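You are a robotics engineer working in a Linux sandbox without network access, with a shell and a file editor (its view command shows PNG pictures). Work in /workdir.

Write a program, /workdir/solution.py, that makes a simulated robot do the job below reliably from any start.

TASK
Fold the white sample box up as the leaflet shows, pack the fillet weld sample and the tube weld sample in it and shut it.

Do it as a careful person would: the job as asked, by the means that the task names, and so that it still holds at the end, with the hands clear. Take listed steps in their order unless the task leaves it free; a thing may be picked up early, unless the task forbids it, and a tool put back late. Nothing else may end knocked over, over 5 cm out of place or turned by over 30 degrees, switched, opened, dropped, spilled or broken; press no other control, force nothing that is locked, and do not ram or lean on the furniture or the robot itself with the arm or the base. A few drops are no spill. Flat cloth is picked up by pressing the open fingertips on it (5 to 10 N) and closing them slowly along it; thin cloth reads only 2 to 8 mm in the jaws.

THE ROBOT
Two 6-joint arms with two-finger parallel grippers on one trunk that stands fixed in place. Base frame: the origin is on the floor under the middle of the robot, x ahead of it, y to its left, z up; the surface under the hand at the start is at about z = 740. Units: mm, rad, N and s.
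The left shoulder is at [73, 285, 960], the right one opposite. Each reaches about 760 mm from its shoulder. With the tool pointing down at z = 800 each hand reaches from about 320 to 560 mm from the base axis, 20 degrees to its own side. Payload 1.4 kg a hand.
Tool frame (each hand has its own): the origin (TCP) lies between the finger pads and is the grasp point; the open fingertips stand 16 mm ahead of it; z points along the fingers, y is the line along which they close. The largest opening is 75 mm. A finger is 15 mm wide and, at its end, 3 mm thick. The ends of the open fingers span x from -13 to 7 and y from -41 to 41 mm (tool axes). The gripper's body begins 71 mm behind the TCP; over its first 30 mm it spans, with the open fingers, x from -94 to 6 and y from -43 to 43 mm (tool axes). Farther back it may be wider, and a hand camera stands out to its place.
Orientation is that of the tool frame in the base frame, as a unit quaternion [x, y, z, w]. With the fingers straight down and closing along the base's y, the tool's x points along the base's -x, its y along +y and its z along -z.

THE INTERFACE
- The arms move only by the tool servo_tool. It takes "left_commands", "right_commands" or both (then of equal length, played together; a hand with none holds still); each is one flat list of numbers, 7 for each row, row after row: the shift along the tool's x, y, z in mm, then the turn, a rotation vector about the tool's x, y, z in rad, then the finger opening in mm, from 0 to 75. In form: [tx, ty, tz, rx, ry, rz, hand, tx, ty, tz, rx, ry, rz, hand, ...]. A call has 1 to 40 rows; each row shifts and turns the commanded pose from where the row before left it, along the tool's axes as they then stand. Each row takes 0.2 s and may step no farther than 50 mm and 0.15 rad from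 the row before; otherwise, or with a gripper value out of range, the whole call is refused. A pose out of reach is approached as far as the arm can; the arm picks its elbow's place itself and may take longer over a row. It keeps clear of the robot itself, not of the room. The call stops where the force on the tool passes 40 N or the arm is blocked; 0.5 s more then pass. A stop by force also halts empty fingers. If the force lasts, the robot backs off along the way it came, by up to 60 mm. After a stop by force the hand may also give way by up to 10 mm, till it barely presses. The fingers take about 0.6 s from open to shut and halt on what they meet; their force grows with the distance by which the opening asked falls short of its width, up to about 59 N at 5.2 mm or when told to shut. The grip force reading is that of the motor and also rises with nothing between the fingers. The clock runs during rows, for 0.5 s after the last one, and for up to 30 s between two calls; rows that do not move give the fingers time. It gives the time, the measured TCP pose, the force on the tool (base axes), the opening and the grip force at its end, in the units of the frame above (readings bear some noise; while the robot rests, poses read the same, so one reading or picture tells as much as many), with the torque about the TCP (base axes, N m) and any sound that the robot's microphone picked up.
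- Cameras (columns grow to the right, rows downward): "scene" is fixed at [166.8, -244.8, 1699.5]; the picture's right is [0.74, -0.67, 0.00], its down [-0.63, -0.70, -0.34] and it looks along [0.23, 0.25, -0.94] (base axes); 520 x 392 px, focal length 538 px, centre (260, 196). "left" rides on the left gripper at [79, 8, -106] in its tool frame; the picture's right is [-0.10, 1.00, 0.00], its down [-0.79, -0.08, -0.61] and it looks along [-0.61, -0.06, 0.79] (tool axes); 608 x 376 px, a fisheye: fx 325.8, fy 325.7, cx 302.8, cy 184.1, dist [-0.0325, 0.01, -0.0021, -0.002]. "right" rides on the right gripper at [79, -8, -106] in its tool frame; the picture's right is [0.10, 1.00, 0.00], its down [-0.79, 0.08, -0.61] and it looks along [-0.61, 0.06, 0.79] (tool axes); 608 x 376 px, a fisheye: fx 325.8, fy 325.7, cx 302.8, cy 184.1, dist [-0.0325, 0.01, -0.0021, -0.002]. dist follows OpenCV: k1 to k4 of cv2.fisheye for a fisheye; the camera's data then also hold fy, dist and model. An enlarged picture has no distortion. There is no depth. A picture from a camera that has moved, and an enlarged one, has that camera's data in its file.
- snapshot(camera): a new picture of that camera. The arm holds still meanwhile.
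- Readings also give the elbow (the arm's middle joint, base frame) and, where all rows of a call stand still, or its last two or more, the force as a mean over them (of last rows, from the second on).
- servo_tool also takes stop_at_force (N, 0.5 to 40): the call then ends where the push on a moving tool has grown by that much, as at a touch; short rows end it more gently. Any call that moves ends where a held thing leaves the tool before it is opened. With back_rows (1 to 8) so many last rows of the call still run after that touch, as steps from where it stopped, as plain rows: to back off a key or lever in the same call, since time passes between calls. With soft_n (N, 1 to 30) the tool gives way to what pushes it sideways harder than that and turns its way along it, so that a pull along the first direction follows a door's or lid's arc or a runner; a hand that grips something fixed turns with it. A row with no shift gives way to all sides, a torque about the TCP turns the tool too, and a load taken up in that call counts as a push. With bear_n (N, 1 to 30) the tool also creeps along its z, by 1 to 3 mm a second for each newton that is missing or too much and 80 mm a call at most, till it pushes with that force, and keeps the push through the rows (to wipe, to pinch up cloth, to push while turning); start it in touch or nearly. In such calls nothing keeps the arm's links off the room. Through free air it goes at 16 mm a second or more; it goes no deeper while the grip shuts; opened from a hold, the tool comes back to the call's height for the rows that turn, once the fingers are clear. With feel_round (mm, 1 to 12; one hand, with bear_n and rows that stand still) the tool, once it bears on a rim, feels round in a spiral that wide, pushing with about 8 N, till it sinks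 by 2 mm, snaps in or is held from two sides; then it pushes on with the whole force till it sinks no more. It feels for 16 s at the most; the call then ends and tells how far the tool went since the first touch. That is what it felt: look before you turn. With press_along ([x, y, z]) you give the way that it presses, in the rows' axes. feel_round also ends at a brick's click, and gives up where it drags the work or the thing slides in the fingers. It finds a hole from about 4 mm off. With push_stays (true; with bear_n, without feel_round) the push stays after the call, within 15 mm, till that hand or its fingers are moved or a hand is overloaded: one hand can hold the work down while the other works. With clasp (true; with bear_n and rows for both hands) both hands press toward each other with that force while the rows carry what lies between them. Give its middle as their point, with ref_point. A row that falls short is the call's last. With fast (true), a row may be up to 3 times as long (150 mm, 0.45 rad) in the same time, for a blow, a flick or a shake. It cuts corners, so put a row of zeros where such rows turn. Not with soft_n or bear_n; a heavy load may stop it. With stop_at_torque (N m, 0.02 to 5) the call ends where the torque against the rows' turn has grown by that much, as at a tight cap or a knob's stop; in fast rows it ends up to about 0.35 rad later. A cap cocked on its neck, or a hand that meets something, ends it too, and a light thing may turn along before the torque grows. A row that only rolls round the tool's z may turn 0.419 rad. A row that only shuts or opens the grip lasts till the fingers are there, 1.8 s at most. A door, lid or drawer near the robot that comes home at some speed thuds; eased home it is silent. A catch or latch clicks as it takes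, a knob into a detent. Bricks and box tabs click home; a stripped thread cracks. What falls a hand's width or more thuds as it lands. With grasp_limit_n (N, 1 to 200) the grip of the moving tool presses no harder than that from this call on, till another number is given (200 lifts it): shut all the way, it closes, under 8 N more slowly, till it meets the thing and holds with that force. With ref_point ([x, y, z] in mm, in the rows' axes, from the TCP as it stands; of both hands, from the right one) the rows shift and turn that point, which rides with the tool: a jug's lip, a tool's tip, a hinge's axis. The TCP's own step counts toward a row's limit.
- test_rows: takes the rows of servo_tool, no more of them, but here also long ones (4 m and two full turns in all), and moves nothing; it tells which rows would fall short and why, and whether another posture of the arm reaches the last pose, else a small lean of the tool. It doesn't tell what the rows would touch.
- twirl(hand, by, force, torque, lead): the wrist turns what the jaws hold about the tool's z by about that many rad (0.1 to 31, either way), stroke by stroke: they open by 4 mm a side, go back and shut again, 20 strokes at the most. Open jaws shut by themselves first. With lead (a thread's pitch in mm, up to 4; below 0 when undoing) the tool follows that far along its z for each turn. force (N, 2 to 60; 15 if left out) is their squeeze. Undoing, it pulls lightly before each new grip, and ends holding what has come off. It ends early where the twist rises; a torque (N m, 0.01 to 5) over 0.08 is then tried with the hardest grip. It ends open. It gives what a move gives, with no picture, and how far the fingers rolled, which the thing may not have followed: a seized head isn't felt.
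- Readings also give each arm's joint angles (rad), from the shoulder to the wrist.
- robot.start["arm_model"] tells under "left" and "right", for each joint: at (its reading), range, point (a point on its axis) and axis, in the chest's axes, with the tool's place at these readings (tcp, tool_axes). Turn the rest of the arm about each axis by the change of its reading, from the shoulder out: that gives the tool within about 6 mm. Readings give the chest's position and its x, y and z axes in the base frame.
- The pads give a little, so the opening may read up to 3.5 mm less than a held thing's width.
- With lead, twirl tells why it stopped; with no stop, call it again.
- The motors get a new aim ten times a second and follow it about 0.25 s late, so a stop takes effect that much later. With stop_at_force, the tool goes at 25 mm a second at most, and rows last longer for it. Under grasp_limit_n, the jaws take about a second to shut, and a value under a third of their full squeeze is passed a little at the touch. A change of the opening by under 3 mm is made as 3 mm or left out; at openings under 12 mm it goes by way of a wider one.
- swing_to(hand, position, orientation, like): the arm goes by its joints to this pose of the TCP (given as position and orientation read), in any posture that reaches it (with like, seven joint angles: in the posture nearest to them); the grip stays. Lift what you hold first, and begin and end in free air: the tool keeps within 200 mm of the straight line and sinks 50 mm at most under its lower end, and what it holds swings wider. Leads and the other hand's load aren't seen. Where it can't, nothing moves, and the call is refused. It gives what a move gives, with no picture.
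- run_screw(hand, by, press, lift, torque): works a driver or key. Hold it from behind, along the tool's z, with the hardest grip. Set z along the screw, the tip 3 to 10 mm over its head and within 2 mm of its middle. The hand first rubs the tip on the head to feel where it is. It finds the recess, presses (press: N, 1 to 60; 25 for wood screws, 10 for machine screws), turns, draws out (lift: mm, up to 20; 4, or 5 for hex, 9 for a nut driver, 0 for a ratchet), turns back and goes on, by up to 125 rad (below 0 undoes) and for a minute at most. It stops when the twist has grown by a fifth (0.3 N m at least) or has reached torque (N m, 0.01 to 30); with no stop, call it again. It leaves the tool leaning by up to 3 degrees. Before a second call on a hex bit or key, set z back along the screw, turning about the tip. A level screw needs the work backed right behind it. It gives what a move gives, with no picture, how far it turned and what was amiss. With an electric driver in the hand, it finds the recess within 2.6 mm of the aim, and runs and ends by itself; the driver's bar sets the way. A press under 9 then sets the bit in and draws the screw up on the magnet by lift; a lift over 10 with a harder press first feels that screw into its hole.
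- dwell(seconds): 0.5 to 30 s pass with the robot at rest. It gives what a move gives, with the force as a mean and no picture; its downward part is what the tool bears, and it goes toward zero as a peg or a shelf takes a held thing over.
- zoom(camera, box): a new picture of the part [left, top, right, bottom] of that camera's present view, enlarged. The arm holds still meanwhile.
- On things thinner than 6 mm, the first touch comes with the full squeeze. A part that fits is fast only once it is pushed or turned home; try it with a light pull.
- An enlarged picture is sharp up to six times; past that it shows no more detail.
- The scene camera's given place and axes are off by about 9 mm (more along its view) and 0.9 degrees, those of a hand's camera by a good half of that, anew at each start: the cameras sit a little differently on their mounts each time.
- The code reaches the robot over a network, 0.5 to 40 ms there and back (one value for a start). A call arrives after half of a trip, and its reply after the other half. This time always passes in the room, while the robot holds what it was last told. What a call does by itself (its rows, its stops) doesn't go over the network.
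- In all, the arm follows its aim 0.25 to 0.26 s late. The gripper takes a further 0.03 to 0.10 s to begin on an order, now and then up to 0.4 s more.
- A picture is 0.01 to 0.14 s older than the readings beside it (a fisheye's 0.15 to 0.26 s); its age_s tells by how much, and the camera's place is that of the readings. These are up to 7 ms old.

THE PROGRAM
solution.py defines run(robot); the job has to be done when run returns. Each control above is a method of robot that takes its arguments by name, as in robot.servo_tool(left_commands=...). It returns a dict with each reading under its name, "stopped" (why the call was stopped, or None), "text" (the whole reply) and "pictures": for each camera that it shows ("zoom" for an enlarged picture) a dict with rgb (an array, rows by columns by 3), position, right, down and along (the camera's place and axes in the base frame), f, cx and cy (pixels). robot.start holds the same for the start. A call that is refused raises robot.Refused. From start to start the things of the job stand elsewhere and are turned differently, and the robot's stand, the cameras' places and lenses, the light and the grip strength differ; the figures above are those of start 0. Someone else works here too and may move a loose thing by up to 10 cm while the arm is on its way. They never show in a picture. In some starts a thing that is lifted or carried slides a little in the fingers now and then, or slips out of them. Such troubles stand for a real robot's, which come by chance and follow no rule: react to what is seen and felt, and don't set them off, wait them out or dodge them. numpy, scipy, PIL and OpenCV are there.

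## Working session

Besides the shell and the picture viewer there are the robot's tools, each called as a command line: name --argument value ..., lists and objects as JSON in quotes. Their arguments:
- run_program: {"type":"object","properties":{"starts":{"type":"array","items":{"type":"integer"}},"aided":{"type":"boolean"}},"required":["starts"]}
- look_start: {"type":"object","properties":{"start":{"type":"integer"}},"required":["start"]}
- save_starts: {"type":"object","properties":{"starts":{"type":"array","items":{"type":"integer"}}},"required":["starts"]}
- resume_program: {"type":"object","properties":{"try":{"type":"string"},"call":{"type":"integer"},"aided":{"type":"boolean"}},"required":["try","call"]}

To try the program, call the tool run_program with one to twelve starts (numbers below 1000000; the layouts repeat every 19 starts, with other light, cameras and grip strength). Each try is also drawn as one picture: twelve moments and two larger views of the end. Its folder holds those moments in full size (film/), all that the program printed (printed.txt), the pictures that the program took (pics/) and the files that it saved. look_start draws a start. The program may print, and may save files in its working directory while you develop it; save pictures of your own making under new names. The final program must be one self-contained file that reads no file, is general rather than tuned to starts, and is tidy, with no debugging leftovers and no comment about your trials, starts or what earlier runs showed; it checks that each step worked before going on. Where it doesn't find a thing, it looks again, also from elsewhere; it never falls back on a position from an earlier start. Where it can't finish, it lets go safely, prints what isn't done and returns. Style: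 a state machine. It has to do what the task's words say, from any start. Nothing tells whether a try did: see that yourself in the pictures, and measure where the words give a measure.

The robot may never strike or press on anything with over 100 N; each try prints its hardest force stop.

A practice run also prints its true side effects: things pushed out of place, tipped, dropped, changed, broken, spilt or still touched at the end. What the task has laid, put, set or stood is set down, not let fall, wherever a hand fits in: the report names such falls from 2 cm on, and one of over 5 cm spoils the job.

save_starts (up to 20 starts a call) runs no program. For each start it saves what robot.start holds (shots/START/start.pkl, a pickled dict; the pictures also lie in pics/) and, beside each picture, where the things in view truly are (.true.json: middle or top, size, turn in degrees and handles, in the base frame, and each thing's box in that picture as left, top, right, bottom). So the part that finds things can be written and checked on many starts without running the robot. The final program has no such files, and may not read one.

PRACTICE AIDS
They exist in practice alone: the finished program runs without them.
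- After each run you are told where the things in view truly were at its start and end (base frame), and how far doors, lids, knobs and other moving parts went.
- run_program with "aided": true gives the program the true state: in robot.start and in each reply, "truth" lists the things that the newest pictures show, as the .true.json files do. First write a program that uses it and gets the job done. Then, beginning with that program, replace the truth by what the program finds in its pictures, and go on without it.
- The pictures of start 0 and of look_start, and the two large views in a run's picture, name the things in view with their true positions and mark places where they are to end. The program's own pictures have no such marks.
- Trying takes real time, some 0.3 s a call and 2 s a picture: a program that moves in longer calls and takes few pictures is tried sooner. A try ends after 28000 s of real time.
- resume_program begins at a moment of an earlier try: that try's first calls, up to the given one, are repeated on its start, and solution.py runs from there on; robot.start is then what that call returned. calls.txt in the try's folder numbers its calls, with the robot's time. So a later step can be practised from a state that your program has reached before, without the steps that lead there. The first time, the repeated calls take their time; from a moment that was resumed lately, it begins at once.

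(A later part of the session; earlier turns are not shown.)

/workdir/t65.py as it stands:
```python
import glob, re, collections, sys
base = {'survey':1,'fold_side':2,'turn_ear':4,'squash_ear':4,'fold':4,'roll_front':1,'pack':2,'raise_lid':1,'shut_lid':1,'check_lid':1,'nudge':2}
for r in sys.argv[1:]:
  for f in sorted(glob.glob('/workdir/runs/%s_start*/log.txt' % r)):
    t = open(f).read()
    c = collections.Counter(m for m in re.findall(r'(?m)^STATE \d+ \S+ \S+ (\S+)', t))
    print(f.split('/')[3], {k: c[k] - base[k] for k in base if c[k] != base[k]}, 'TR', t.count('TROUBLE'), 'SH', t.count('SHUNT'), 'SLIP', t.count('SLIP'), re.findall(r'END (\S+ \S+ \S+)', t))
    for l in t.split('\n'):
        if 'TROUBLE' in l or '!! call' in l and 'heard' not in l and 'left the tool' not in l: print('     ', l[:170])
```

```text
truly, at the end (base frame, mm): white sample box middle [377.0, -151.0, 741.0], turned 0.0 degrees; white sample box wall top middle [376.0, -230.0, 800.0], turned to 84.7 degrees (shut 90.0, open 0.0); white sample box left front ear middle [329.0, -229.0, 771.0], turned to 89.6 degrees (shut 90.0, open 0.0); white sample box front wall middle [376.0, -233.0, 771.0], turned to 89.5 degrees (shut 90.0, open 0.0); white sample box lid flap middle [376.0, -222.0, 775.0], turned to 87.7 degrees (shut 90.0, open 0.0); white sample box inner wall middle [376.0, -226.0, 771.0], turned to 94.6 degrees (shut 90.0, open 0.0); white sample box left lid wing middle [305.0, -147.0, 777.0], turned to 89.7 degrees (shut 90.0, open 0.0); white sample box left side middle [300.0, -151.0, 771.0], turned to 89.7 degrees (shut 90.0, open 0.0); white sample box lid middle [377.0, -144.0, 799.0], turned to 92.2 degrees (shut 90.0, open 0.0); white sample box right side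 middle [454.0, -152.0, 771.0], turned to 89.5 degrees (shut 90.0, open 0.0); large ball finial middle [346.0, 570.0, 766.0], turned -90.0 degrees; white sample box back wall middle [378.0, -69.0, 771.0], turned to 87.8 degrees (shut 90.0, open 0.0); small ball finial middle [416.0, 570.0, 760.0], turned -90.0 degrees; large ball finial middle [346.0, 640.0, 766.0], turned -90.0 degrees; small ball finial middle [481.0, 605.0, 760.0], turned -90.0 degrees; small ball finial middle [416.0, 640.0, 760.0], turned -90.0 degrees
truly, parts that move: white sample box left back ear turns from 90 (shut) to 0 (open) degrees: 0 at the start, -48.3 to 172 on the way, 89.6 at the end; white sample box back wall turns from 90 (shut) to 0 (open) degrees: -0 at the start, -0.6 to 90.4 on the way, 87.8 at the end; white sample box left side turns from 90 (shut) to 0 (open) degrees: -0 at the start, -0 to 152 on the way, 89.7 at the end; white sample box left lid wing turns from 90 (shut) to 0 (open) degrees: 0 at the start, 0 to 172 on the way, 89.7 at the end; white sample box lid turns from 90 (shut) to 0 (open) degrees: 0 at the start, -0.1 to 92.2 on the way, 92.2 at the end; white sample box right back ear turns from 90 (shut) to 0 (open) degrees: 0 at the start, -73.7 to 172 on the way, 89.7 at the end; white sample box right side turns from 90 (shut) to 0 (open) degrees: -0 at the start, -0 to 160.1 on the way, 89.5 at the end; white sample box left front ear turns from 90 (shut) to 0 (open) degrees: -0 at the start, -39.3 to 172 on the way, 89.6 at the end

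start 78: the program ran to its end; ended at 1105 s after 620 calls; force stops 0; side effects: none; picture: runs/135_start78/film.png
truly, at the start (base frame, mm): white sample box middle [417.0, 39.0, 741.0], turned 0.0 degrees; fillet weld sample middle [645.0, -259.0, 749.0], turned -50.0 degrees; white sample box inside top [417.0, 41.0, 743.0], turned 0.0 degrees; tube weld sample middle [253.0, -176.0, 751.0], turned 91.0 degrees; white sample box left side middle [311.0, 40.0, 741.0], turned to -0.0 degrees (shut 90.0, open 0.0); white sample box left back ear middle [312.0, 147.0, 741.0], turned to 0.0 degrees (shut 90.0, open 0.0); white sample box inner wall middle [416.0, -136.0, 741.0], turned to -0.0 degrees (shut 90.0, open 0.0); white sample box back wall middle [417.0, 150.0, 741.0], turned to -0.0 degrees (shut 90.0, open 0.0); white sample box wall top middle [416.0, -104.0, 741.0], turned to -0.0 degrees (shut 90.0, open 0.0); white sample box left front ear middle [311.0, -68.0, 741.0], turned to -0.0 degrees (shut 90.0, open 0.0); white sample box front wall middle [416.0, -71.0, 741.0], turned to -0.0 degrees (shut 90.0, open 0.0); white sample box left lid wing middle [323.0, 259.0, 741.0], turned to 0.0 degrees (shut 90.0, open 0.0); white sample box lid middle [418.0, 256.0, 741.0], turned to 0.0 degrees (shut 90.0, open 0.0); white sample box right side middle [523.0, 39.0, 741.0], turned to -0.0 degrees (shut 90.0, open 0.0); white sample box right back ear middle [523.0, 147.0, 741.0], turned to 0.0 degrees (shut 90.0, open 0.0); white sample box right front ear middle [522.0, -69.0, 741.0], turned to -0.0 degrees (shut 90.0, open 0.0)
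truly, at the end (base frame, mm): white sample box wall top middle [407.0, -203.0, 800.0], turned to 81.8 degrees (shut 90.0, open 0.0); white sample box front wall middle [407.0, -207.0, 771.0], turned to 89.6 degrees (shut 90.0, open 0.0); white sample box lid flap middle [406.0, -195.0, 777.0], turned to 88.2 degrees (shut 90.0, open 0.0); white sample box inner wall middle [406.0, -199.0, 772.0], turned to 97.5 degrees (shut 90.0, open 0.0); white sample box left lid wing middle [330.0, -125.0, 778.0], turned to 89.7 degrees (shut 90.0, open 0.0); white sample box left side middle [327.0, -129.0, 771.0], turned to 91.3 degrees (shut 90.0, open 0.0); white sample box lid middle [402.0, -118.0, 800.0], turned to 91.5 degrees (shut 90.0, open 0.0); large ball finial middle [396.0, 520.0, 766.0], turned -90.0 degrees; small ball finial middle [466.0, 520.0, 760.0], turned -90.0 degrees; white sample box right side middle [479.0, -121.0, 771.0], turned to 89.2 degrees (shut 90.0, open 0.0); white sample box left back ear middle [352.0, -49.0, 770.0], turned to 90.0 degrees (shut 90.0, open 0.0); white sample box back wall middle [398.0, -42.0, 771.0], turned to 87.8 degrees (shut 90.0, open 0.0); small ball finial middle [466.0, 590.0, 760.0], turned -90.0 degrees; small ball finial middle [531.0, 555.0, 760.0], turned -90.0 degrees
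truly, parts that move: white sample box left side turns from 90 (shut) to 0 (open) degrees: -0 at the start, -0 to 160.6 on the way, 91.3 at the end; white sample box left back ear turns from 90 (shut) to 0 (open) degrees: 0 at the start, -76.4 to 172 on the way, 90 at the end; white sample box inner wall turns from 90 (shut) to 0 (open) degrees: -0 at the start, -0 to 110.1 on the way, 97.5 at the end; white sample box back wall turns from 90 (shut) to 0 (open) degrees: -0 at the start, -0.5 to 90.5 on the way, 87.8 at the end; white sample box wall top turns from 90 (shut) to 0 (open) degrees: -0 at the start, -0.1 to 97.6 on the way, 81.8 at the end; white sample box left front ear turns from 90 (shut) to 0 (open) degrees: -0 at the start, -76.4 to 172 on the way, 89.6 at the end; white sample box front wall turns from 90 (shut) to 0 (open) degrees: -0 at the start, -2 to 90.5 on the way, 89.6 at the end; white sample box left lid wing turns from 90 (shut) to 0 (open) degrees: 0 at the start, 0 to 172 on the way, 89.7 at the end

start 79: the program ran to its end; ended at 1157 s after 678 calls; force stops 0; side effects: none; picture: runs/135_start79/film.png
truly, at the start (base frame, mm): white sample box middle [408.0, 189.0, 741.0], turned 11.0 degrees; fillet weld sample middle [671.0, 43.0, 749.0], turned 39.0 degrees; white sample box inside top [408.0, 190.0, 743.0], turned 11.0 degrees; tube weld sample middle [470.0, -90.0, 751.0], turned 3.0 degrees; white sample box left side middle [304.0, 169.0, 741.0], turned to -0.0 degrees (shut 90.0, open 0.0); white sample box left back ear middle [284.0, 274.0, 741.0], turned to 0.0 degrees (shut 90.0, open 0.0); white sample box left front ear middle [325.0, 63.0, 741.0], turned to -0.0 degrees (shut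 90.0, open 0.0); white sample box inner wall middle [441.0, 17.0, 741.0], turned to -0.0 degrees (shut 90.0, open 0.0); white sample box back wall middle [387.0, 297.0, 741.0], turned to -0.0 degrees (shut 90.0, open 0.0); white sample box wall top middle [435.0, 48.0, 741.0], turned to -0.0 degrees (shut 90.0, open 0.0); white sample box front wall middle [429.0, 80.0, 741.0], turned to -0.0 degrees (shut 90.0, open 0.0); white sample box left lid wing middle [274.0, 386.0, 741.0], turned to 0.0 degrees (shut 90.0, open 0.0); white sample box right side middle [512.0, 209.0, 741.0], turned to -0.0 degrees (shut 90.0, open 0.0); white sample box lid middle [367.0, 401.0, 741.0], turned to 0.0 degrees (shut 90.0, open 0.0); white sample box right back ear middle [491.0, 314.0, 741.0], turned to 0.0 degrees (shut 90.0, open 0.0); white sample box right front ear middle [532.0, 103.0, 741.0], turned to -0.0 degrees (shut 90.0, open 0.0)
truly, at the end (base frame, mm): white sample box wall top middle [413.0, -229.0, 800.0], turned to 82.3 degrees (shut 90.0, open 0.0); white sample box front wall middle [413.0, -232.0, 771.0], turned to 89.6 degrees (shut 90.0, open 0.0); white sample box inner wall middle [413.0, -225.0, 772.0], turned to 96.9 degrees (shut 90.0, open 0.0); white sample box lid flap middle [412.0, -220.0, 774.0], turned to 87.3 degrees (shut 90.0, open 0.0); white sample box left lid wing middle [338.0, -149.0, 776.0], turned to 89.0 degrees (shut 90.0, open 0.0); white sample box left side middle [333.0, -153.0, 771.0], turned to 89.3 degrees (shut 90.0, open 0.0); white sample box lid middle [410.0, -143.0, 799.0], turned to 92.6 degrees (shut 90.0, open 0.0); white sample box right side middle [486.0, -148.0, 771.0], turned to 90.2 degrees (shut 90.0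, open 0.0); white sample box left back ear middle [360.0, -73.0, 771.0], turned to 89.5 degrees (shut 90.0, open 0.0); white sample box back wall middle [407.0, -68.0, 771.0], turned to 87.8 degrees (shut 90.0, open 0.0); large ball finial middle [446.0, 670.0, 766.0], turned -90.0 degrees
truly, parts that move: white sample box left side turns from 90 (shut) to 0 (open) degrees: -0 at the start, -0 to 159.8 on the way, 89.3 at the end; white sample box left back ear turns from 90 (shut) to 0 (open) degrees: 0 at the start, -73 to 172 on the way, 89.5 at the end; white sample box left front ear turns from 90 (shut) to 0 (open) degrees: -0 at the start, -73.2 to 172 on the way, 89.6 at the end; white sample box inner wall turns from 90 (shut) to 0 (open) degrees: -0 at the start, -0 to 112.3 on the way, 96.9 at the end; white sample box back wall turns from 90 (shut) to 0 (open) degrees: -0 at the start, -0.6 to 90.5 on the way, 87.8 at the end; white sample box wall top turns from 90 (shut) to 0 (open) degrees: -0 at the start, -0.2 to 98.4 on the way, 82.3 at the end; white sample box front wall turns from 90 (shut) to 0 (open) degrees: -0 at the start, -0 to 90.5 on the way, 89.6 at the end; white sample box left lid wing turns from 90 (shut) to 0 (open) degrees: 0 at the start, 0 to 172 on the way, 89 at the end

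start 80: the program ran to its end; ended at 1158 s after 705 calls; force stops 0; side effects: none; picture: runs/135_start80/film.png
truly, at the start (base frame, mm): white sample box middle [310.0, 110.0, 741.0], turned -33.0 degrees; fillet weld sample middle [454.0, -66.0, 749.0], turned -171.0 degrees; white sample box inside top [311.0, 111.0, 743.0], turned -33.0 degrees; tube weld sample middle [575.0, -176.0, 751.0], turned -52.0 degrees; white sample box back wall middle [369.0, 203.0, 741.0], turned to -0.0 degrees (shut 90.0, open 0.0); white sample box left back ear middle [279.0, 258.0, 741.0], turned to 0.0 degrees (shut 90.0, open 0.0); white sample box lid middle [426.0, 292.0, 741.0], turned to 0.0 degrees (shut 90.0, open 0.0); white sample box left side middle [221.0, 167.0, 741.0], turned to -0.0 degrees (shut 90.0, open 0.0); white sample box right back ear middle [457.0, 144.0, 741.0], turned to 0.0 degrees (shut 90.0, open 0.0); white sample box left lid wing middle [349.0, 346.0, 741.0], turned to 0.0 degrees (shut 90.0, open 0.0); white sample box right front ear middle [341.0, -38.0, 741.0], turned to -0.0 degrees (shut 90.0, open 0.0); white sample box right side middle [399.0, 53.0, 741.0], turned to -0.0 degrees (shut 90.0, open 0.0); white sample box inner wall middle [215.0, -38.0, 741.0], turned to -0.0 degrees (shut 90.0, open 0.0); white sample box right lid wing middle [508.0, 244.0, 741.0], turned to 0.0 degrees (shut 90.0, open 0.0); white sample box wall top middle [233.0, -11.0, 741.0], turned to -0.0 degrees (shut 90.0, open 0.0); white sample box front wall middle [250.0, 17.0, 741.0], turned to -0.0 degrees (shut 90.0, open 0.0)
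truly, at the end (base frame, mm): white sample box wall top middle [382.0, -229.0, 800.0], turned to 85.1 degrees (shut 90.0, open 0.0); white sample box front wall middle [381.0, -233.0, 771.0], turned to 89.5 degrees (shut 90.0, open 0.0); white sample box inner wall middle [382.0, -226.0, 771.0], turned to 94.1 degrees (shut 90.0, open 0.0); white sample box lid flap middle [382.0, -221.0, 769.0], turned to 85.3 degrees (shut 90.0, open 0.0); white sample box left side middle [307.0, -150.0, 771.0], turned to 91.3 degrees (shut 90.0, open 0.0); white sample box left lid wing middle [310.0, -145.0, 774.0], turned to 89.5 degrees (shut 90.0, open 0.0); white sample box lid middle [383.0, -144.0, 796.0], turned to 94.5 degrees (shut 90.0, open 0.0); white sample box right side middle [459.0, -152.0, 771.0], turned to 89.8 degrees (shut 90.0, open 0.0); white sample box back wall middle [384.0, -68.0, 771.0], turned to 88.0 degrees (shut 90.0, open 0.0); large ball finial middle [396.0, 670.0, 766.0], turned -90.0 degrees; small ball finial middle [466.0, 670.0, 760.0], turned -90.0 degrees
truly, parts that move: white sample box back wall turns from 90 (shut) to 0 (open) degrees: -0 at the start, -1.1 to 90.5 on the way, 88 at the end; white sample box left back ear turns from 90 (shut) to 0 (open) degrees: 0 at the start, -32.2 to 172 on the way, 89.7 at the end; white sample box lid turns from 90 (shut) to 0 (open) degrees: 0 at the start, -0.8 to 94.5 on the way, 94.5 at the end; white sample box left side turns from 90 (shut) to 0 (open) degrees: -0 at the start, -0 to 150.1 on the way, 91.3 at the end; white sample box right back ear turns from 90 (shut) to 0 (open) degrees: 0 at the start, -40.4 to 172 on the way, 89.5 at the end; white sample box left lid wing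 turns from 90 (shut) to 0 (open) degrees: 0 at the start, 0 to 172 on the way, 89.5 at the end; white sample box right front ear turns from 90 (shut) to 0 (open) degrees: -0 at the start, -49 to 172 on the way, 89.6 at the end; white sample box right side turns from 90 (shut) to 0 (open) degrees: -0 at the start, -0 to 152.2 on the way, 89.8 at the end

start 81: the program ran to its end; ended at 1115 s after 637 calls; force stops 0; side effects: none; picture: runs/135_start81/film.png
truly, at the start (base frame, mm): white sample box middle [469.0, 127.0, 741.0], turned 9.0 degrees; fillet weld sample middle [575.0, -111.0, 749.0], turned 61.0 degrees; white sample box inside top [469.0, 129.0, 743.0], turned 9.0 degrees; tube weld sample middle [413.0, -221.0, 751.0], turned 122.0 degrees; white sample box left side middle [365.0, 110.0, 741.0], turned to -0.0 degrees (shut 90.0, open 0.0); white sample box left back ear middle [348.0, 216.0, 741.0], turned to 0.0 degrees (shut 90.0, open 0.0); white sample box left front ear middle [383.0, 4.0, 741.0], turned to -0.0 degrees (shut 90.0, open 0.0); white sample box inner wall middle [498.0, -45.0, 741.0], turned to -0.0 degrees (shut 90.0, open 0.0); white sample box wall top middle [493.0, -14.0, 741.0], turned to -0.0 degrees (shut 90.0, open 0.0); white sample box back wall middle [451.0, 237.0, 741.0], turned to -0.0 degrees (shut 90.0, open 0.0); white sample box front wall middle [487.0, 18.0, 741.0], turned to -0.0 degrees (shut 90.0, open 0.0); white sample box left lid wing middle [340.0, 329.0, 741.0], turned to 0.0 degrees (shut 90.0, open 0.0); white sample box lid middle [434.0, 341.0, 741.0], turned to 0.0 degrees (shut 90.0, open 0.0); white sample box right side middle [574.0, 145.0, 741.0],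 turned to -0.0 degrees (shut 90.0, open 0.0); white sample box right back ear middle [556.0, 251.0, 741.0], turned to 0.0 degrees (shut 90.0, open 0.0); white sample box right front ear middle [591.0, 38.0, 741.0], turned to -0.0 degrees (shut 90.0, open 0.0)
truly, at the end (base frame, mm): white sample box middle [406.0, -174.0, 741.0], turned 0.0 degrees; white sample box wall top middle [406.0, -252.0, 800.0], turned to 82.9 degrees (shut 90.0, open 0.0); white sample box front wall middle [406.0, -256.0, 771.0], turned to 89.6 degrees (shut 90.0, open 0.0); white sample box inner wall middle [406.0, -249.0, 772.0], turned to 96.3 degrees (shut 90.0, open 0.0); white sample box lid flap middle [406.0, -244.0, 771.0], turned to 86.1 degrees (shut 90.0, open 0.0); white sample box left side middle [330.0, -174.0, 771.0], turned to 91.1 degrees (shut 90.0, open 0.0); white sample box left lid wing middle [335.0, -170.0, 775.0], turned to 94.0 degrees (shut 90.0, open 0.0); white sample box lid middle [406.0, -167.0, 797.0], turned to 93.8 degrees (shut 90.0, open 0.0); white sample box right side middle [483.0, -174.0, 771.0], turned to 89.6 degrees (shut 90.0, open 0.0); white sample box back wall middle [406.0, -91.0, 771.0], turned to 87.9 degrees (shut 90.0, open 0.0); large ball finial middle [446.0, 620.0, 766.0], turned -90.0 degrees; small ball finial middle [516.0, 620.0, 760.0], turned -90.0 degrees
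truly, parts that move: white sample box left side turns from 90 (shut) to 0 (open) degrees: -0 at the start, -0 to 160.7 on the way, 91.1 at the end; white sample box left back ear turns from 90 (shut) to 0 (open) degrees: 0 at the start, -76.8 to 172 on the way, 89.5 at the end; white sample box left front ear turns from 90 (shut) to 0 (open) degrees: -0 at the start, -76.8 to 172 on the way, 89.6 at the end; white sample box inner wall turns from 90 (shut) to 0 (open) degrees: -0 at the start, -0 to 112.1 on the way, 96.3 at the end; white sample box wall top turns from 90 (shut) to 0 (open) degrees: -0 at the start, -0.2 to 97.9 on the way, 82.9 at the end; white sample box back wall turns from 90 (shut) to 0 (open) degrees: -0 at the start, -0.8 to 90.5 on the way, 87.9 at the end; white sample box front wall turns from 90 (shut) to 0 (open) degrees: -0 at the start, -0 to 90.5 on the way, 89.6 at the end; white sample box left lid wing turns from 90 (shut) to 0 (open) degrees: 0 at the start, 0 to 172 on the way, 94 at the end
```

```bash
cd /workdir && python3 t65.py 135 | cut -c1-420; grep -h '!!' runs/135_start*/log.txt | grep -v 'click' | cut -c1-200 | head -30
```

```text
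135_start72 {'turn_ear': 1, 'squash_ear': 1, 'roll_front': 1, 'nudge': -1} TR 1 SH 11 SLIP 0 ['t1471 cpu260 None']
         !! call 401 servo_tool stopped in row 4 (left hand): the force on the tool passed its limit at 40 N (the readings are from after the stop); the commanded pose is now t
       TROUBLE 401 the right hand was stopped at its work: stopped in row 4 (left hand): the force on the tool passed its limit at 40 N (the readings are from after the stop); 
135_start73 {'fold': 1, 'pack': 1} TR 1 SH 4 SLIP 0 ['t1007 cpu118 None']
         !! call 252 servo_tool stopped in row 7 (left hand): the force on the tool passed its limit at 40 N (the readings are from after the stop); the commanded pose is now t
       TROUBLE 252 the left hand was stopped at its work: stopped in row 7 (left hand): the force on the tool passed its limit at 40 N (the readings are from after the stop); t
         !! call 380 servo_tool stopped in row 2 (right hand): the force on the tool passed its limit at 40 N (the readings are from after the stop); the commanded pose is now 
135_start74 {'fold_side': 1, 'pack': 1} TR 0 SH 4 SLIP 0 ['t1058 cpu129 None']
135_start75 {'fold_side': 1, 'squash_ear': 1} TR 0 SH 8 SLIP 0 ['t1172 cpu180 None']
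135_start76 {'fold_side': 1} TR 0 SH 8 SLIP 0 ['t1141 cpu154 None']
         !! call 377 servo_tool None :: right hand out of reach, approached as far as the arm can: row 1 (row 1: the arm can't take that pose from this posture; short by 0.0 mm
135_start77 {'fold_side': 3, 'pack': 1} TR 0 SH 6 SLIP 0 ['t1148 cpu147 None']
135_start78 {'fold_side': 1} TR 0 SH 3 SLIP 0 ['t1105 cpu183 None']
135_start79 {'fold_side': 2} TR 0 SH 7 SLIP 0 ['t1157 cpu143 None']
135_start80 {'fold_side': 2, 'fold': 2, 'pack': 1} TR 0 SH 6 SLIP 0 ['t1158 cpu141 None']
135_start81 {'fold_side': 1} TR 0 SH 5 SLIP 0 ['t1115 cpu154 None']
   !! call 394 servo_tool stopped in row 3 (right hand): the held thing left the tool; the commanded pose is now the measured one :: stopped in row 3 (right hand): the held thing left the tool; the co
   !! call 396 servo_tool stopped in row 3 (right hand): the held thing left the tool; the commanded pose is now the measured one :: stopped in row 3 (right hand): the held thing left the tool; the co
   !! call 401 servo_tool stopped in row 4 (left hand): the force on the tool passed its limit at 40 N (the readings are from after the stop); the commanded pose is now the measured one :: stopped in 
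   !! call 568 servo_tool stopped in row 3 (right hand): the held thing left the tool; the commanded pose is now the measured one :: stopped in row 3 (right hand): the held thing left the tool; the co
   !! call 252 servo_tool stopped in row 7 (left hand): the force on the tool passed its limit at 40 N (the readings are from after the stop); the commanded pose is now the measured one :: stopped in 
   !! call 341 servo_tool stopped in row 4 (right hand): the held thing left the tool; the commanded pose is now the measured one :: stopped in row 4 (right hand): the held thing left the tool; the co
   !! call 380 servo_tool stopped in row 2 (right hand): the force on the tool passed its limit at 40 N (the readings are from after the stop); the commanded pose is now the measured one :: stopped in
   !! call 349 servo_tool stopped in row 3 (right hand): the held thing left the tool; the commanded pose is now the measured one :: stopped in row 3 (right hand): the held thing left the tool; the co
   !! call 351 servo_tool stopped in row 3 (right hand): the held thing left the tool; the commanded pose is now the measured one :: stopped in row 3 (right hand): the held thing left the tool; the co
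   !! call 407 servo_tool stopped in row 3 (right hand): the held thing left the tool; the commanded pose is now the measured one :: stopped in row 3 (right hand): the held thing left the tool; the co
   !! call 377 servo_tool None :: right hand out of reach, approached as far as the arm can: row 1 (row 1: the arm can't take that pose from this posture; short by 0.0 mm and 0.087 rad)
   !! call 315 servo_tool stopped in row 13 (left hand): the held thing left the tool; the commanded pose is now the measured one :: stopped in row 13 (left hand): the held thing left the tool; the co
   !! call 413 servo_tool stopped in row 3 (right hand): the held thing left the tool; the commanded pose is now the measured one :: stopped in row 3 (right hand): the held thing left the tool; the co
   !! call 416 servo_tool stopped in row 3 (right hand): the held thing left the tool; the commanded pose is now the measured one :: stopped in row 3 (right hand): the held thing left the tool; the co
   !! call 343 servo_tool stopped in row 3 (right hand): the held thing left the tool; the commanded pose is now the measured one :: stopped in row 3 (right hand): the held thing left the tool; the co
   !! call 346 servo_tool stopped in row 3 (right hand): the held thing left the tool; the commanded pose is now the measured one :: stopped in row 3 (right hand): the held thing left the tool; the co
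   !! call 194 servo_tool stopped in row 11 (left hand): the held thing left the tool; the commanded pose is now the measured one :: stopped in row 11 (left hand): the held thing left the tool; the co
   !! call 389 servo_tool stopped in row 3 (right hand): the held thing left the tool; the commanded pose is now the measured one :: stopped in row 3 (right hand): the held thing left the tool; the co
   !! call 358 servo_tool stopped in row 3 (right hand): the held thing left the tool; the commanded pose is now the measured one :: stopped in row 3 (right hand): the held thing left the tool; the co
```

```bash
cd /workdir && for f in runs/135_start*/log.txt; do echo "$f: $(awk '/^STATE.*shut_lid/{s=1} s&&/^ job/{getline; print; s=0}' $f | cut -c1-150)"; done; tail -qn1 runs/135_start*/log.txt | cut -c1-150
```

```text
runs/135_start72/log.txt:    . l tip [ -1.5   4.3 127.8] w 0 miss [1 3 0] felt [ 0  0 -1] | F=90 B=90 L=48 box=379,-69,741,0,0
runs/135_start73/log.txt:    . l tip [  1.9   4.  132.1] w 0 miss [-2  4 -4] felt [ 0 -1 -2] | B=90 L=48
runs/135_start74/log.txt:    . l tip [ -2.4   5.1 130.6] w 0 miss [ 2  3 -3] felt [ 0  0 -1] | B=90 L=47 box=394,-163,741,1,0
runs/135_start75/log.txt:    . l tip [ -2.8   4.6 128.8] w 0 miss [ 3  3 -1] felt [ 0  1 -1] | B=90 L=49
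runs/135_start76/log.txt:    . l tip [  0.4   3.9 132.3] w 0 miss [ 0  4 -5] felt [ 0 -1 -1] | B=90 L=48
runs/135_start77/log.txt:    . l tip [ -3.    3.9 125.2] w 0 miss [3 4 2] felt [0 3 2] | B=90 L=50
runs/135_start78/log.txt:    . l tip [ -2.1   4.3 129.9] w 0 miss [ 2  3 -2] felt [ 0  0 -1] | B=90 L=48
runs/135_start79/log.txt:    . l tip [ -1.2   6.  134.7] w 0 miss [ 1  1 -7] felt [ 1 -2 -2] | B=90 L=45
runs/135_start80/log.txt:    . l tip [ -4.2   5.3 129.7] w 0 miss [ 4  2 -2] felt [ 0  0 -1] | B=90 L=48
runs/135_start81/log.txt:    . l tip [ -2.7   3.4 120.7] w 0 miss [3 4 7] felt [0 1 0] | fe+=90 B=89 L=54 box=406,-176,741,0,0
END t1471 cpu260 None S+=89 S-=89 be-=90 fe-=90 F=90 T=84 I=95 B=88 L=92 w-=89 fl=88
END t1007 cpu118 None S+=89 S-=89 be-=90 F=90 T=84 I=95 B=88 L=92 w-=90 fl=88
END t1058 cpu129 None S+=91 S-=89 be-=90 fe-=90 F=90 T=82 I=97 B=88 L=92 w-=90 fl=88
END t1172 cpu180 None S+=91 S-=89 be-=90 fe-=90 F=90 T=84 I=95 B=88 L=92 w-=90 fl=88
END t1141 cpu154 None S+=91 S-=91 be-=90 fe-=90 F=90 T=86 I=93 B=88 L=94 w-=90 fl=85
END t1148 cpu147 None S+=90 S-=90 fe-=90 F=90 T=85 I=95 B=88 L=92 w-=90 fl=88
END t1105 cpu183 None S+=89 S-=91 be-=90 F=90 T=82 I=98 B=88 L=92 w+=90 w-=90 fl=88
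END t1157 cpu143 None S+=90 S-=89 be-=90 fe-=90 F=90 T=82 I=97 B=88 L=93 w-=89 fl=87
END t1158 cpu141 None S+=90 S-=91 F=90 T=85 I=94 B=88 L=94 w-=90 fl=85
END t1115 cpu154 None S+=90 S-=91 F=90 T=83 I=96 B=88 L=94 w-=94 fl=86
```

```bash
cd /workdir && grep -c 'STATE.*square' runs/135_start*/log.txt | tr '\n' ' '; echo; grep -v '  look\|   \. \|   & ' runs/135_start73/log.txt | cut -c1-200 | sed -n '/^STATE 2[34]/,/^STATE 4[5-9]/p' | head -70
```

```text
runs/135_start72/log.txt:0 runs/135_start73/log.txt:0 runs/135_start74/log.txt:0 runs/135_start75/log.txt:0 runs/135_start76/log.txt:1 runs/135_start77/log.txt:0 runs/135_start78/log.txt:0 runs/135_start79/log.txt:0 runs/135_start80/log.txt:0 runs/135_start81/log.txt:1 
STATE 245 t432 cpu50 fold front
   !! call 252 servo_tool stopped in row 7 (left hand): the force on the tool passed its limit at 40 N (the readings are from after the stop); the commanded pose is now the measured one :: stopped in 
 TROUBLE 252 the left hand was stopped at its work: stopped in row 7 (left hand): the force on the tool passed its limit at 40 N (the readings are from after the stop); the commanded pose is now the m
STATE 254 t450 cpu51 fold front
 job 263 r z[  0   2 -10] x[-10   2   0] hold [-25  10] z[  0   0 -10] 
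   touch 4.1 off [  1 -10   1]
   crept [4 0 3]
   under: [ 1  0 -1] F=4 T=2 I=2 box=374,104,741,-22,0 | rise 6 [0 0 2] F=72 T=8 I=7 
   top   
  = F=27 T=0 I=1 | est F=27
STATE 284 t487 cpu53 nudge side+
 job 298 l z[  0   0 -10] x[  0 -10   0] hold [ 30 -40] z[ 5  0 -8] 
  = S+=87 | est S+=87
STATE 300 t517 cpu54 nudge side-
 job 312 l z[  0   0 -10] x[  0 -10   0] hold [ 30 -40] z[ -2   3 -10] 
  = S-=89 | est S-=76
STATE 314 t541 cpu55 roll_front
 job 331 r z[-4  0 -9] x[-9  0  4] hold [-35  15] z[  0  -3 -10] 
   !! call 341 servo_tool stopped in row 4 (right hand): the held thing left the tool; the commanded pose is now the measured one :: stopped in row 4 (right hand): the held thing left the tool; the co
   !! call 352 servo_tool None :: heard: click, click
STATE 353 t615 cpu62 pack
STATE 361 t629 cpu64 pack
   !! call 380 servo_tool stopped in row 2 (right hand): the force on the tool passed its limit at 40 N (the readings are from after the stop); the commanded pose is now the measured one :: stopped in
STATE 390 t665 cpu68 pack
STATE 408 t692 cpu70 fold wing+
 SHUNT [ 375. -105.    0.]
  -> S+=89 fe+=90 fe-=90 F=90 T=84 I=95 box=363,-96,741,1,0
 job 425 l z[ -2   0 -10] x[ -2 -10   0] hold [-40 215] z[  3   0 -10] 
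   touch 3.6 off [8 0 1]
   crept [0 1 2]
   under: [0 0 0] w+=13 box=363,-96,742,1,0 | rise 5 [-1 -2  2] w+=88 
   top [ 0 -1 -1]  w+=172
  = w+=90 | est S+=90 S-=90 fe+=90 fe-=90 F=89 T=86 I=94 w+=90
STATE 446 t759 cpu84 fold wing-
 SHUNT [ 406.2 -116.9    0.6]
  -> box=390,-109,741,1,0
 job 468 r z[  2   0 -10] x[ -2 -10   0] hold [ 40 280] z[ -3  -2 -10] 
   touch 4.6 off [-8  2  1]
   crept [2 1 2]
   under: [ 0  0 -1] w-=11 box=390,-109,742,1,0 | rise 6 [-4  2  2] w-=81 
   top [2 2 1]  w-=172
  = w-=90 | est w-=90
STATE 490 t850 cpu111 fold flap
```

```bash
cd /workdir && cat src/i_pack.py; grep -v '  look\|   \. \|   & ' runs/135_start72/log.txt | cut -c1-220 | sed -n '/^STATE 3[5-9]/,/^STATE 5[6-9]/p' | head -60
```

```text
# ---- Packing the samples.

# Places (x, y, turn) in the box; the first two go together, and so do the last two.
BERTHS = [(0, -32, 0), (0, 40, 0), (-34, 8, 90), (34, 8, 90)]
STOWAGE = np.array([(-64, -62, 0), (64, 76, 60)])
CARRY_HEIGHT, SIGHT_HEIGHT, PICK_OPENING = 95.0, 85.0, 50.0


def grip(kind, finger, slant, lean=0.0, skew=0.0):
    """The tool's pose in a sample's frame, with the fingers' lowest corner just clear of what is under them."""
    R = about(UP, skew) @ about(LENGTHWISE, lean) @ about(CROSSWISE, slant) @ aim(-UP, finger * CROSSWISE)
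    T = finger_at(np.zeros(3), R)
    ends = np.vstack([(FINGER_END + [0, kind.thickness / 2 + 6, 0]) * [1, s, 1] for s in (1, -1)])
    return pose(p=(kind.clearance - apply(T, ends)[:, 2].min()) * UP) @ T


def about_end(kind, tilt, lean):
    """A sample tipped along and across its length, resting on its lowest edge."""
    rise = kind.size[:2] / 2 @ np.abs(np.sin(np.radians([tilt, lean])))
    return pose(about(CROSSWISE, tilt) @ about(LENGTHWISE, lean), rise * UP)


class Carry:
    """A way to pack a sample: the hand, its grip in the sample's frame, its pose in the box frame and the sample's berth."""

    def __init__(self, hand, pick, place, berth):
        self.hand, self.pick, self.place, self.berth = hand, pick, place, berth


def plan_carry(crew, thing):
    """The easiest way to take a sample to a free berth; None if there is none."""
    world, card, kind = crew.world, crew.card(), thing.kind
    others = [other.moved(world.box) for other in world.packed] + [other for other in world.loose if other is not thing]
    others = np.vstack([world.table.obstacles] + [other.points() for other in others])
    berths = [Sample(kind, on_table(x, y, turn + flip, CARD)) for x, y, turn in BERTHS for flip in (0, 180)]
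    berths = [b for b in berths
              if np.linalg.norm(b.moved(world.box).points()[:, None, :2] - others[:, :2], axis=-1).min(initial=99) > 14]
    grips = list(itertools.product((1, -1), range(-40, 41, 10)))
    turns = list(itertools.product((0, 12, -12, 24, -24), (0, 14, -14, 28, -28)))
    picks = np.array([[grip(kind, *one, *turn) for turn in turns] for one in grips])
    pick_cost = np.array([[(slant / 20) ** 2 + (lean / 8) ** 2 + (skew / 10) ** 2 for lean, skew in turns] for _, slant in grips])
    ends = list(itertools.product(berths, (0, 10, -10), (0, 10, -10)))
    sets = np.array([[berth.T @ about_end(kind, tilt, lean) @ grip(kind, *one) for berth, tilt, lean in ends] for one in grips])
    set_cost = np.array([(tilt / 5) ** 2 + (lean / 5) ** 2 for _, tilt, lean in ends])

    def room(hand, T, opening, height):
        flat, waiting = T.reshape(-1, 4, 4), Poses(world, OTHER[hand], STANDBY[OTHER[hand]][None], 75.0, NO_PUSH)
        stops = [Poses(world, hand, hovering(flat, h), wide, NO_PUSH)
                 for h, wide in ((0, kind.thickness), (0, opening), (height, opening))]
        gaps = [np.minimum.reduce([p.room, p.gap_to(card, 6), p.gap_to(others, 8), p.gap_from(waiting)]) for p in stops]
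        return np.minimum.reduce(gaps).reshape(T.shape[:2])

    best = (np.inf, None)
    for hand in HANDS if berths else ():
        taking = pick_cost + tightness(room(hand, thing.T @ picks, PICK_OPENING, SIGHT_HEIGHT))
        if np.isfinite(taking).any():
            setting = set_cost + tightness(room(hand, world.box @ sets, kind.thickness + 14, CARRY_HEIGHT))
            total = taking.min(1) + setting.min(1)
            g = total.argmin()
            if total[g] < best[0]:
                k = setting[g].argmin()
                best = (total[g], Carry(hand, picks[g, taking[g].argmin()], sets[g, k], ends[k][0].T))
    return best[1]


def packing_place(crew, thing):
    """A place to which the box can be slid and at which a hand can pack a sample; None if there is none."""
    world, home = crew.world, crew.world.belief.x[BOX].copy()
    cost = world.slide_cost(PLACES) + (remoteness(PLACES, home) + remoteness(PLACES, [*BETWEEN_ARMS, 0])) / 40
    tried = np.array([home])
    for place in PLACES[np.argsort(cost)[:np.isfinite(cost).sum()]]:
        if len(tried) < 12 and remoteness(tried, place).min() > 60:
            tried, world.belief.x[BOX] = np.vstack([tried, place]), place
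            plan, world.belief.x[BOX] = plan_carry(crew, thing), home
            if plan:
                return place
    return None


def sight(crew, hand, thing):
    """The sample as a hand's camera now finds it, turned the same way round; None if it is nowhere near."""
    for _ in crew.looks(hand, thing.T[:3, 3]):
        found = [new for new in crew.world.spot(hand) if new.distance(thing) < 130 and new.score > 0.7]
        if found:
            new = min(found, key=thing.distance)
            new.T = new.T @ on_table(0, 0, 180 * (new.T[:3, 0] @ thing.T[:3, 0] < 0))
            return new
    return None


def seek(crew, hand, place):
    """Looks round a place till a sample shows that is still to be packed."""
    for _ in crew.looks(hand, place):
        if any(new in crew.world.loose and new.score > 0.7 for new in crew.world.spot(hand)):
            return


def crowding(thing):
    """The shift that takes a sample, given in the box frame, out of the way of the lid's wings and flap."""
    points = thing.points()
    return np.maximum(STOWAGE[0] - points.min(0), 0) + np.minimum(STOWAGE[1] - points.max(0), 0)


def slide_job(thing):
    """Shut fingertips press on a sample in the box and drag it away from the walls."""
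    strokes, top, shift = [], apply(thing.T, thing.kind.size * UP), crowding(thing)
    shift, ahead = shift + 10 * np.sign(shift), unit(shift)
    for hand, (R, cost) in itertools.product(HANDS, zip(HOLD_TURNS[HOLD_COSTS < 3], HOLD_COSTS)):
        def way(place, down=0.0, along=0.0, pace=5.0):
            return Way(finger_at(place, R), 0.0, along * ahead - down * UP, pace)

        ways = [way(top + 70 * UP), way(top + 8 * UP, pace=14), way(top, 7), way(top, 7, 3), way(top + shift, 7, 4),
                way(top + shift, 7, 4)]
        strokes.append(Stroke(hand, cost, ways + [way(top + shift), way(top + shift + 70 * UP, pace=14)]))
    return Job(strokes, pressing([(x, y, 0.0) for x in (-35, 0, 35) for y in (130, 180)]), ['back'])


def carry(crew, thing, plan):
    """Grips a sample and sets it down in the box; True if it was still held when it got there."""
    world, rig, hand, wide, T = crew.world, crew.rig, plan.hand, PICK_OPENING, thing.T @ plan.pick

    def go(*ways, **options):
        return rig.move(hand, *[Way(world.reading_for(hand, w.T), w.opening, w.push, w.pace) for w in ways], **options)

    def holding():
        return 1.0 < rig.width[hand] < 42

    def set_down(T):
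        go(Way(hovering(T, 10), 0.0, UP, 14), Way(T, 0.0, -2 * UP, 3), rest=2)
        held, loose = holding(), rig.width[hand] + 15
        go(Way(T, loose, pace=4), Way(T, loose), Way(hovering(T, CARRY_HEIGHT), loose, pace=14))
        return held

    go(Way(hovering(T, 22), wide, pace=16))
    rig.settle(hand)
    for T in (T, hovering(T, 4)):  # A wide grip is one on the fillet weld's thin plate instead of its web.
        rig.move(hand, Way(rig.goal[hand], wide, pace=8))
        go(Way(T, wide, pace=6))
        go(Way(T, 0.0, pace=6), rest=4)
        if rig.width[hand] < 32:
            break
    if not holding():
        go(Way(T, wide, pace=8), Way(hovering(T, SIGHT_HEIGHT), wide, pace=16))
        return False
    go(Way(hovering(T, 10), 0.0, UP, 6), Way(hovering(T, SIGHT_HEIGHT), 0.0, UP, 16))
    if not holding():
        return False
    with contextlib.suppress(Trouble):
        for _ in range(3):
            if crew.approach(hand, hovering(plan.place, CARRY_HEIGHT), 0.0):
                return holding() and set_down(world.box @ plan.place)
    if holding():
        crew.travel(hand, hovering(T, SIGHT_HEIGHT), 0.0)
        set_down(T)
    return False
STATE 35 t31 cpu3 fold_side side+
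 DRAG [300.  140.  -17.2]
  -> box=349,151,742,-23,0
 DRAG [320.9 127.3 -23.2]
  -> box=327,133,742,-24,0
 job 64 l z[ -2   0 -10] x[ -2 -10   0] hold [-35 -30] z[  2   3 -10] 
   touch 5.6 off [10  0  1]
   crept [1 0 2]
   under: [0 0 0] S+=13 box=327,133,741,-24,0 | rise 6 [-3  0  5] S+=88 
   top [ 5  1 -5] presses 3 S+=160 be+=-71 fe+=-74
  = S+=90 be+=-36 fe+=-37 | est S+=90 be+=-36 fe+=-37
STATE 95 t142 cpu30 fold_side side-
 SHUNT [375. 105. -45.]
  -> box=327,133,742,-24,0
 SHUNT [375. 105. -45.]
  -> S+=89 box=366,115,742,-44,0
 job 128 l z[  2   0 -10] x[  2 -10   0] hold [ 35 -30] z[ -3   2 -10] 
   touch 3.4 off [-11   0   1]
   crept [-1  6  3]
   under: [ 0  1 -2] S-=10 box=366,115,741,-44,0 | rise 5 [-1 -2  2] S-=85 box=367,115,741,-45,0 
   top [-3  3  5] presses 4 S-=152 be-=-40 fe-=-49
  = S-=89 be-=-20 fe-=-25 | est S-=89 be-=-19 fe-=-25
STATE 156 t243 cpu50 turn_ear back ear+
 SHUNT [350.  70. -60.]
  -> box=351,81,742,-59,0
 job 178 r z[ 2  4 -9] x[-5 -7 -4] hold [-30 180] z[  3   0 -10] 
  = S+=87 be+=48 | est S+=87 be+=48
STATE 181 t295 cpu57 squash_ear back ear+
 job 195 l z[  0   2 -10] x[  0 -10  -2] hold [-30 -50] z[ -3   2 -10] 
  = S+=82 be+=93 box=351,81,741,-59,0 | est S+=83 be+=93
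STATE 203 t335 cpu59 turn_ear back ear-
 job 215 l z[  1   0 -10] x[ 4 -9  0] hold [ 30 -50] z[  0   3 -10] 
  = S-=88 be-=47 | est be-=47
STATE 218 t364 cpu60 squash_ear back ear-
 job 230 l z[  0   0 -10] x[  0 -10   0] hold [ 30 -50] z[ -3   0 -10] 
  = S-=85 be-=93 | est S-=85 be-=94
STATE 238 t396 cpu62 turn_ear front ear+
 SHUNT [375. 105. -45.]
  -> box=369,108,742,-45,0
 job 260 r z[ -1   0 -10] x[ 6 -8  0] hold [ 30 180] z[  0   0 -10] 
  = S+=89 fe+=47 | est S+=88 fe+=48
STATE 263 t451 cpu73 squash_ear front ear+
 job 267 r z[ 0  4 -9] x[ 0 -9 -4] hold [ 30 180] z[  0   0 -10] 
  = S+=82 fe+=94 | est S+=83 fe+=95
STATE 275 t471 cpu74 turn_ear front ear-
 SHUNT [400. 175. -30.]
  -> box=399,177,742,-29,0
 job 295 r z[  1   0 -10] x[-4 -9  0] hold [-30 180] z[  0   0 -10] 
  = S-=87 fe-=47 | est fe+=93 fe-=48
STATE 298 t526 cpu80 squash_ear front ear-
 job 302 r z[  0   2 -10] x[  0 -10  -2] hold [-30 180] z[  0   0 -10] 
  = S-=85 fe-=94 | est fe-=95
STATE 314 t551 cpu81 fold front
 job 326 r z[  0   2 -10] x[-10   2   0] hold [ 0 10] z[  0   0 -10] 
   touch 4.0 off [  0 -11   1]
   crept [ 3 -1  4]
   under: [1 0 1] F=4 T=2 I=2 box=399,177,741,-29,0 | rise 6 [ 0 -1  3] F=72 T=8 I=7 
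   top   
  = F=26 T=0 I=1 | est F=26
STATE 347 t598 cpu82 nudge side+
```

```bash
cd /workdir && grep -v '   \. \|   & ' runs/135_start72/log.txt | cut -c1-200 | sed -n '/^STATE 3[6-9]/,/ pack$/p' | grep -v '  look' | head -60; echo ----; sed -n '/^STATE 245/,/^STATE 254/p;/^STATE 353/,/^STATE 408/p' runs/135_start73/log.txt | cut -c1-200; sed -n '376,384p' runs/135_start73/calls.txt | cut -c1-200
```

```text
STATE 363 t627 cpu83 roll_front
 SHUNT [357.1 170.5 -21.8]
  -> box=351,175,742,-21,0
 job 385 r z[-4  0 -9] x[-9  0  4] hold [ 0 35] z[  3  -2 -10] 
   !! call 394 servo_tool stopped in row 3 (right hand): the held thing left the tool; the commanded pose is now the measured one :: stopped in row 3 (right hand): the held thing left the tool; the co
   !! call 396 servo_tool stopped in row 3 (right hand): the held thing left the tool; the commanded pose is now the measured one :: stopped in row 3 (right hand): the held thing left the tool; the co
   !! call 401 servo_tool stopped in row 4 (left hand): the force on the tool passed its limit at 40 N (the readings are from after the stop); the commanded pose is now the measured one :: stopped in 
 TROUBLE 401 the right hand was stopped at its work: stopped in row 4 (left hand): the force on the tool passed its limit at 40 N (the readings are from after the stop); the commanded pose is now the 
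  = S-=90 fe-=89 F=52 T=56 I=60 box=352,176,742,-22,0 | est S+=91 S-=90 fe+=2 fe-=2 F=55 T=7 I=6
STATE 429 t751 cpu108 turn_ear front ear+
 job 446 r z[ -1   0 -10] x[  0 -10   0] hold [-30 180] z[  0   0 -10] 
  = fe-=94 F=46 T=58 I=56 | est fe+=92 fe-=46 F=49 T=46 I=49
STATE 470 t836 cpu137 squash_ear front ear-
 SHUNT [369.5 131.3 -14.3]
  -> S+=86 box=356,143,742,-13,0
 SHUNT [375. 105. -15.]
  -> box=368,118,742,-14,0
 job 518 r z[ 0  4 -9] x[ 0 -9 -4] hold [-30 180] z[  0   0 -10] 
  = F=52 T=54 I=52 box=373,120,742,-13,0 | est fe+=88 fe-=90 T=56 I=54
STATE 548 t1019 cpu202 roll_front
 job 557 r z[-4  3 -9] x[-9 -1  3] hold [-35  15] z[  0  -3 -10] 
   !! call 568 servo_tool stopped in row 3 (right hand): the held thing left the tool; the commanded pose is now the measured one :: stopped in row 3 (right hand): the held thing left the tool; the co
   !! call 575 servo_tool None :: heard: click, click
STATE 576 t1064 cpu203 pack
----
STATE 245 t432 cpu50 fold front
  look 251 l 0.92/256 err [11 -3  0] 
   !! call 252 servo_tool stopped in row 7 (left hand): the force on the tool passed its limit at 40 N (the readings are from after the stop); the commanded pose is now the measured one :: stopped in 
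 TROUBLE 252 the left hand was stopped at its work: stopped in row 7 (left hand): the force on the tool passed its limit at 40 N (the readings are from after the stop); the commanded pose is now the m
STATE 254 t450 cpu51 fold front
STATE 353 t615 cpu62 pack
  look 361 r 0.54/108 err [11  3  0] 
  look   spot  fil/fil [11  5] 0 tub/tub [12  4] -0 | loose 2
STATE 361 t629 cpu64 pack
  look 364 r FAIL err [11  3  0] 
  look   spot  fil/fil [12 -1] -2 | loose 2
  look 378 r 0.94/147 err [12  0  0] 
   !! call 380 servo_tool stopped in row 2 (right hand): the force on the tool passed its limit at 40 N (the readings are from after the stop); the commanded pose is now the measured one :: stopped in
  look 381 r 0.83/118 err [11  0  0] 
  look 384 r 0.92/165 err [11  0  0] 
  look 387 r 0.75/274 err [12 -1  0] 
  look 390 r 0.75/182 err [12 -1  0] 
  look   spot  fil/fil [12  0] -0 | loose 1
STATE 390 t665 cpu68 pack
  look 393 r 0.47/54 err [12 -1  0] 
  look   spot  tub/tub [11  3] -0 | loose 1
  look 402 r 0.90/237 err [12 -1  0] 
  look 405 r 0.94/225 err [12 -1  0] 
  look 408 r 0.84/228 err [12 -1  0] 
  look   spot  tub/tub [13  0] -0 | loose 0
STATE 408 t692 cpu70 fold wing+
376 651.7 s test_rows
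377 654.6 s servo_tool
378 654.6 s snapshot
379 657.8 s servo_tool
380 658.6 s servo_tool
381 658.6 s snapshot
382 659.0 s test_rows
383 660.5 s servo_tool
384 660.5 s snapshot
```

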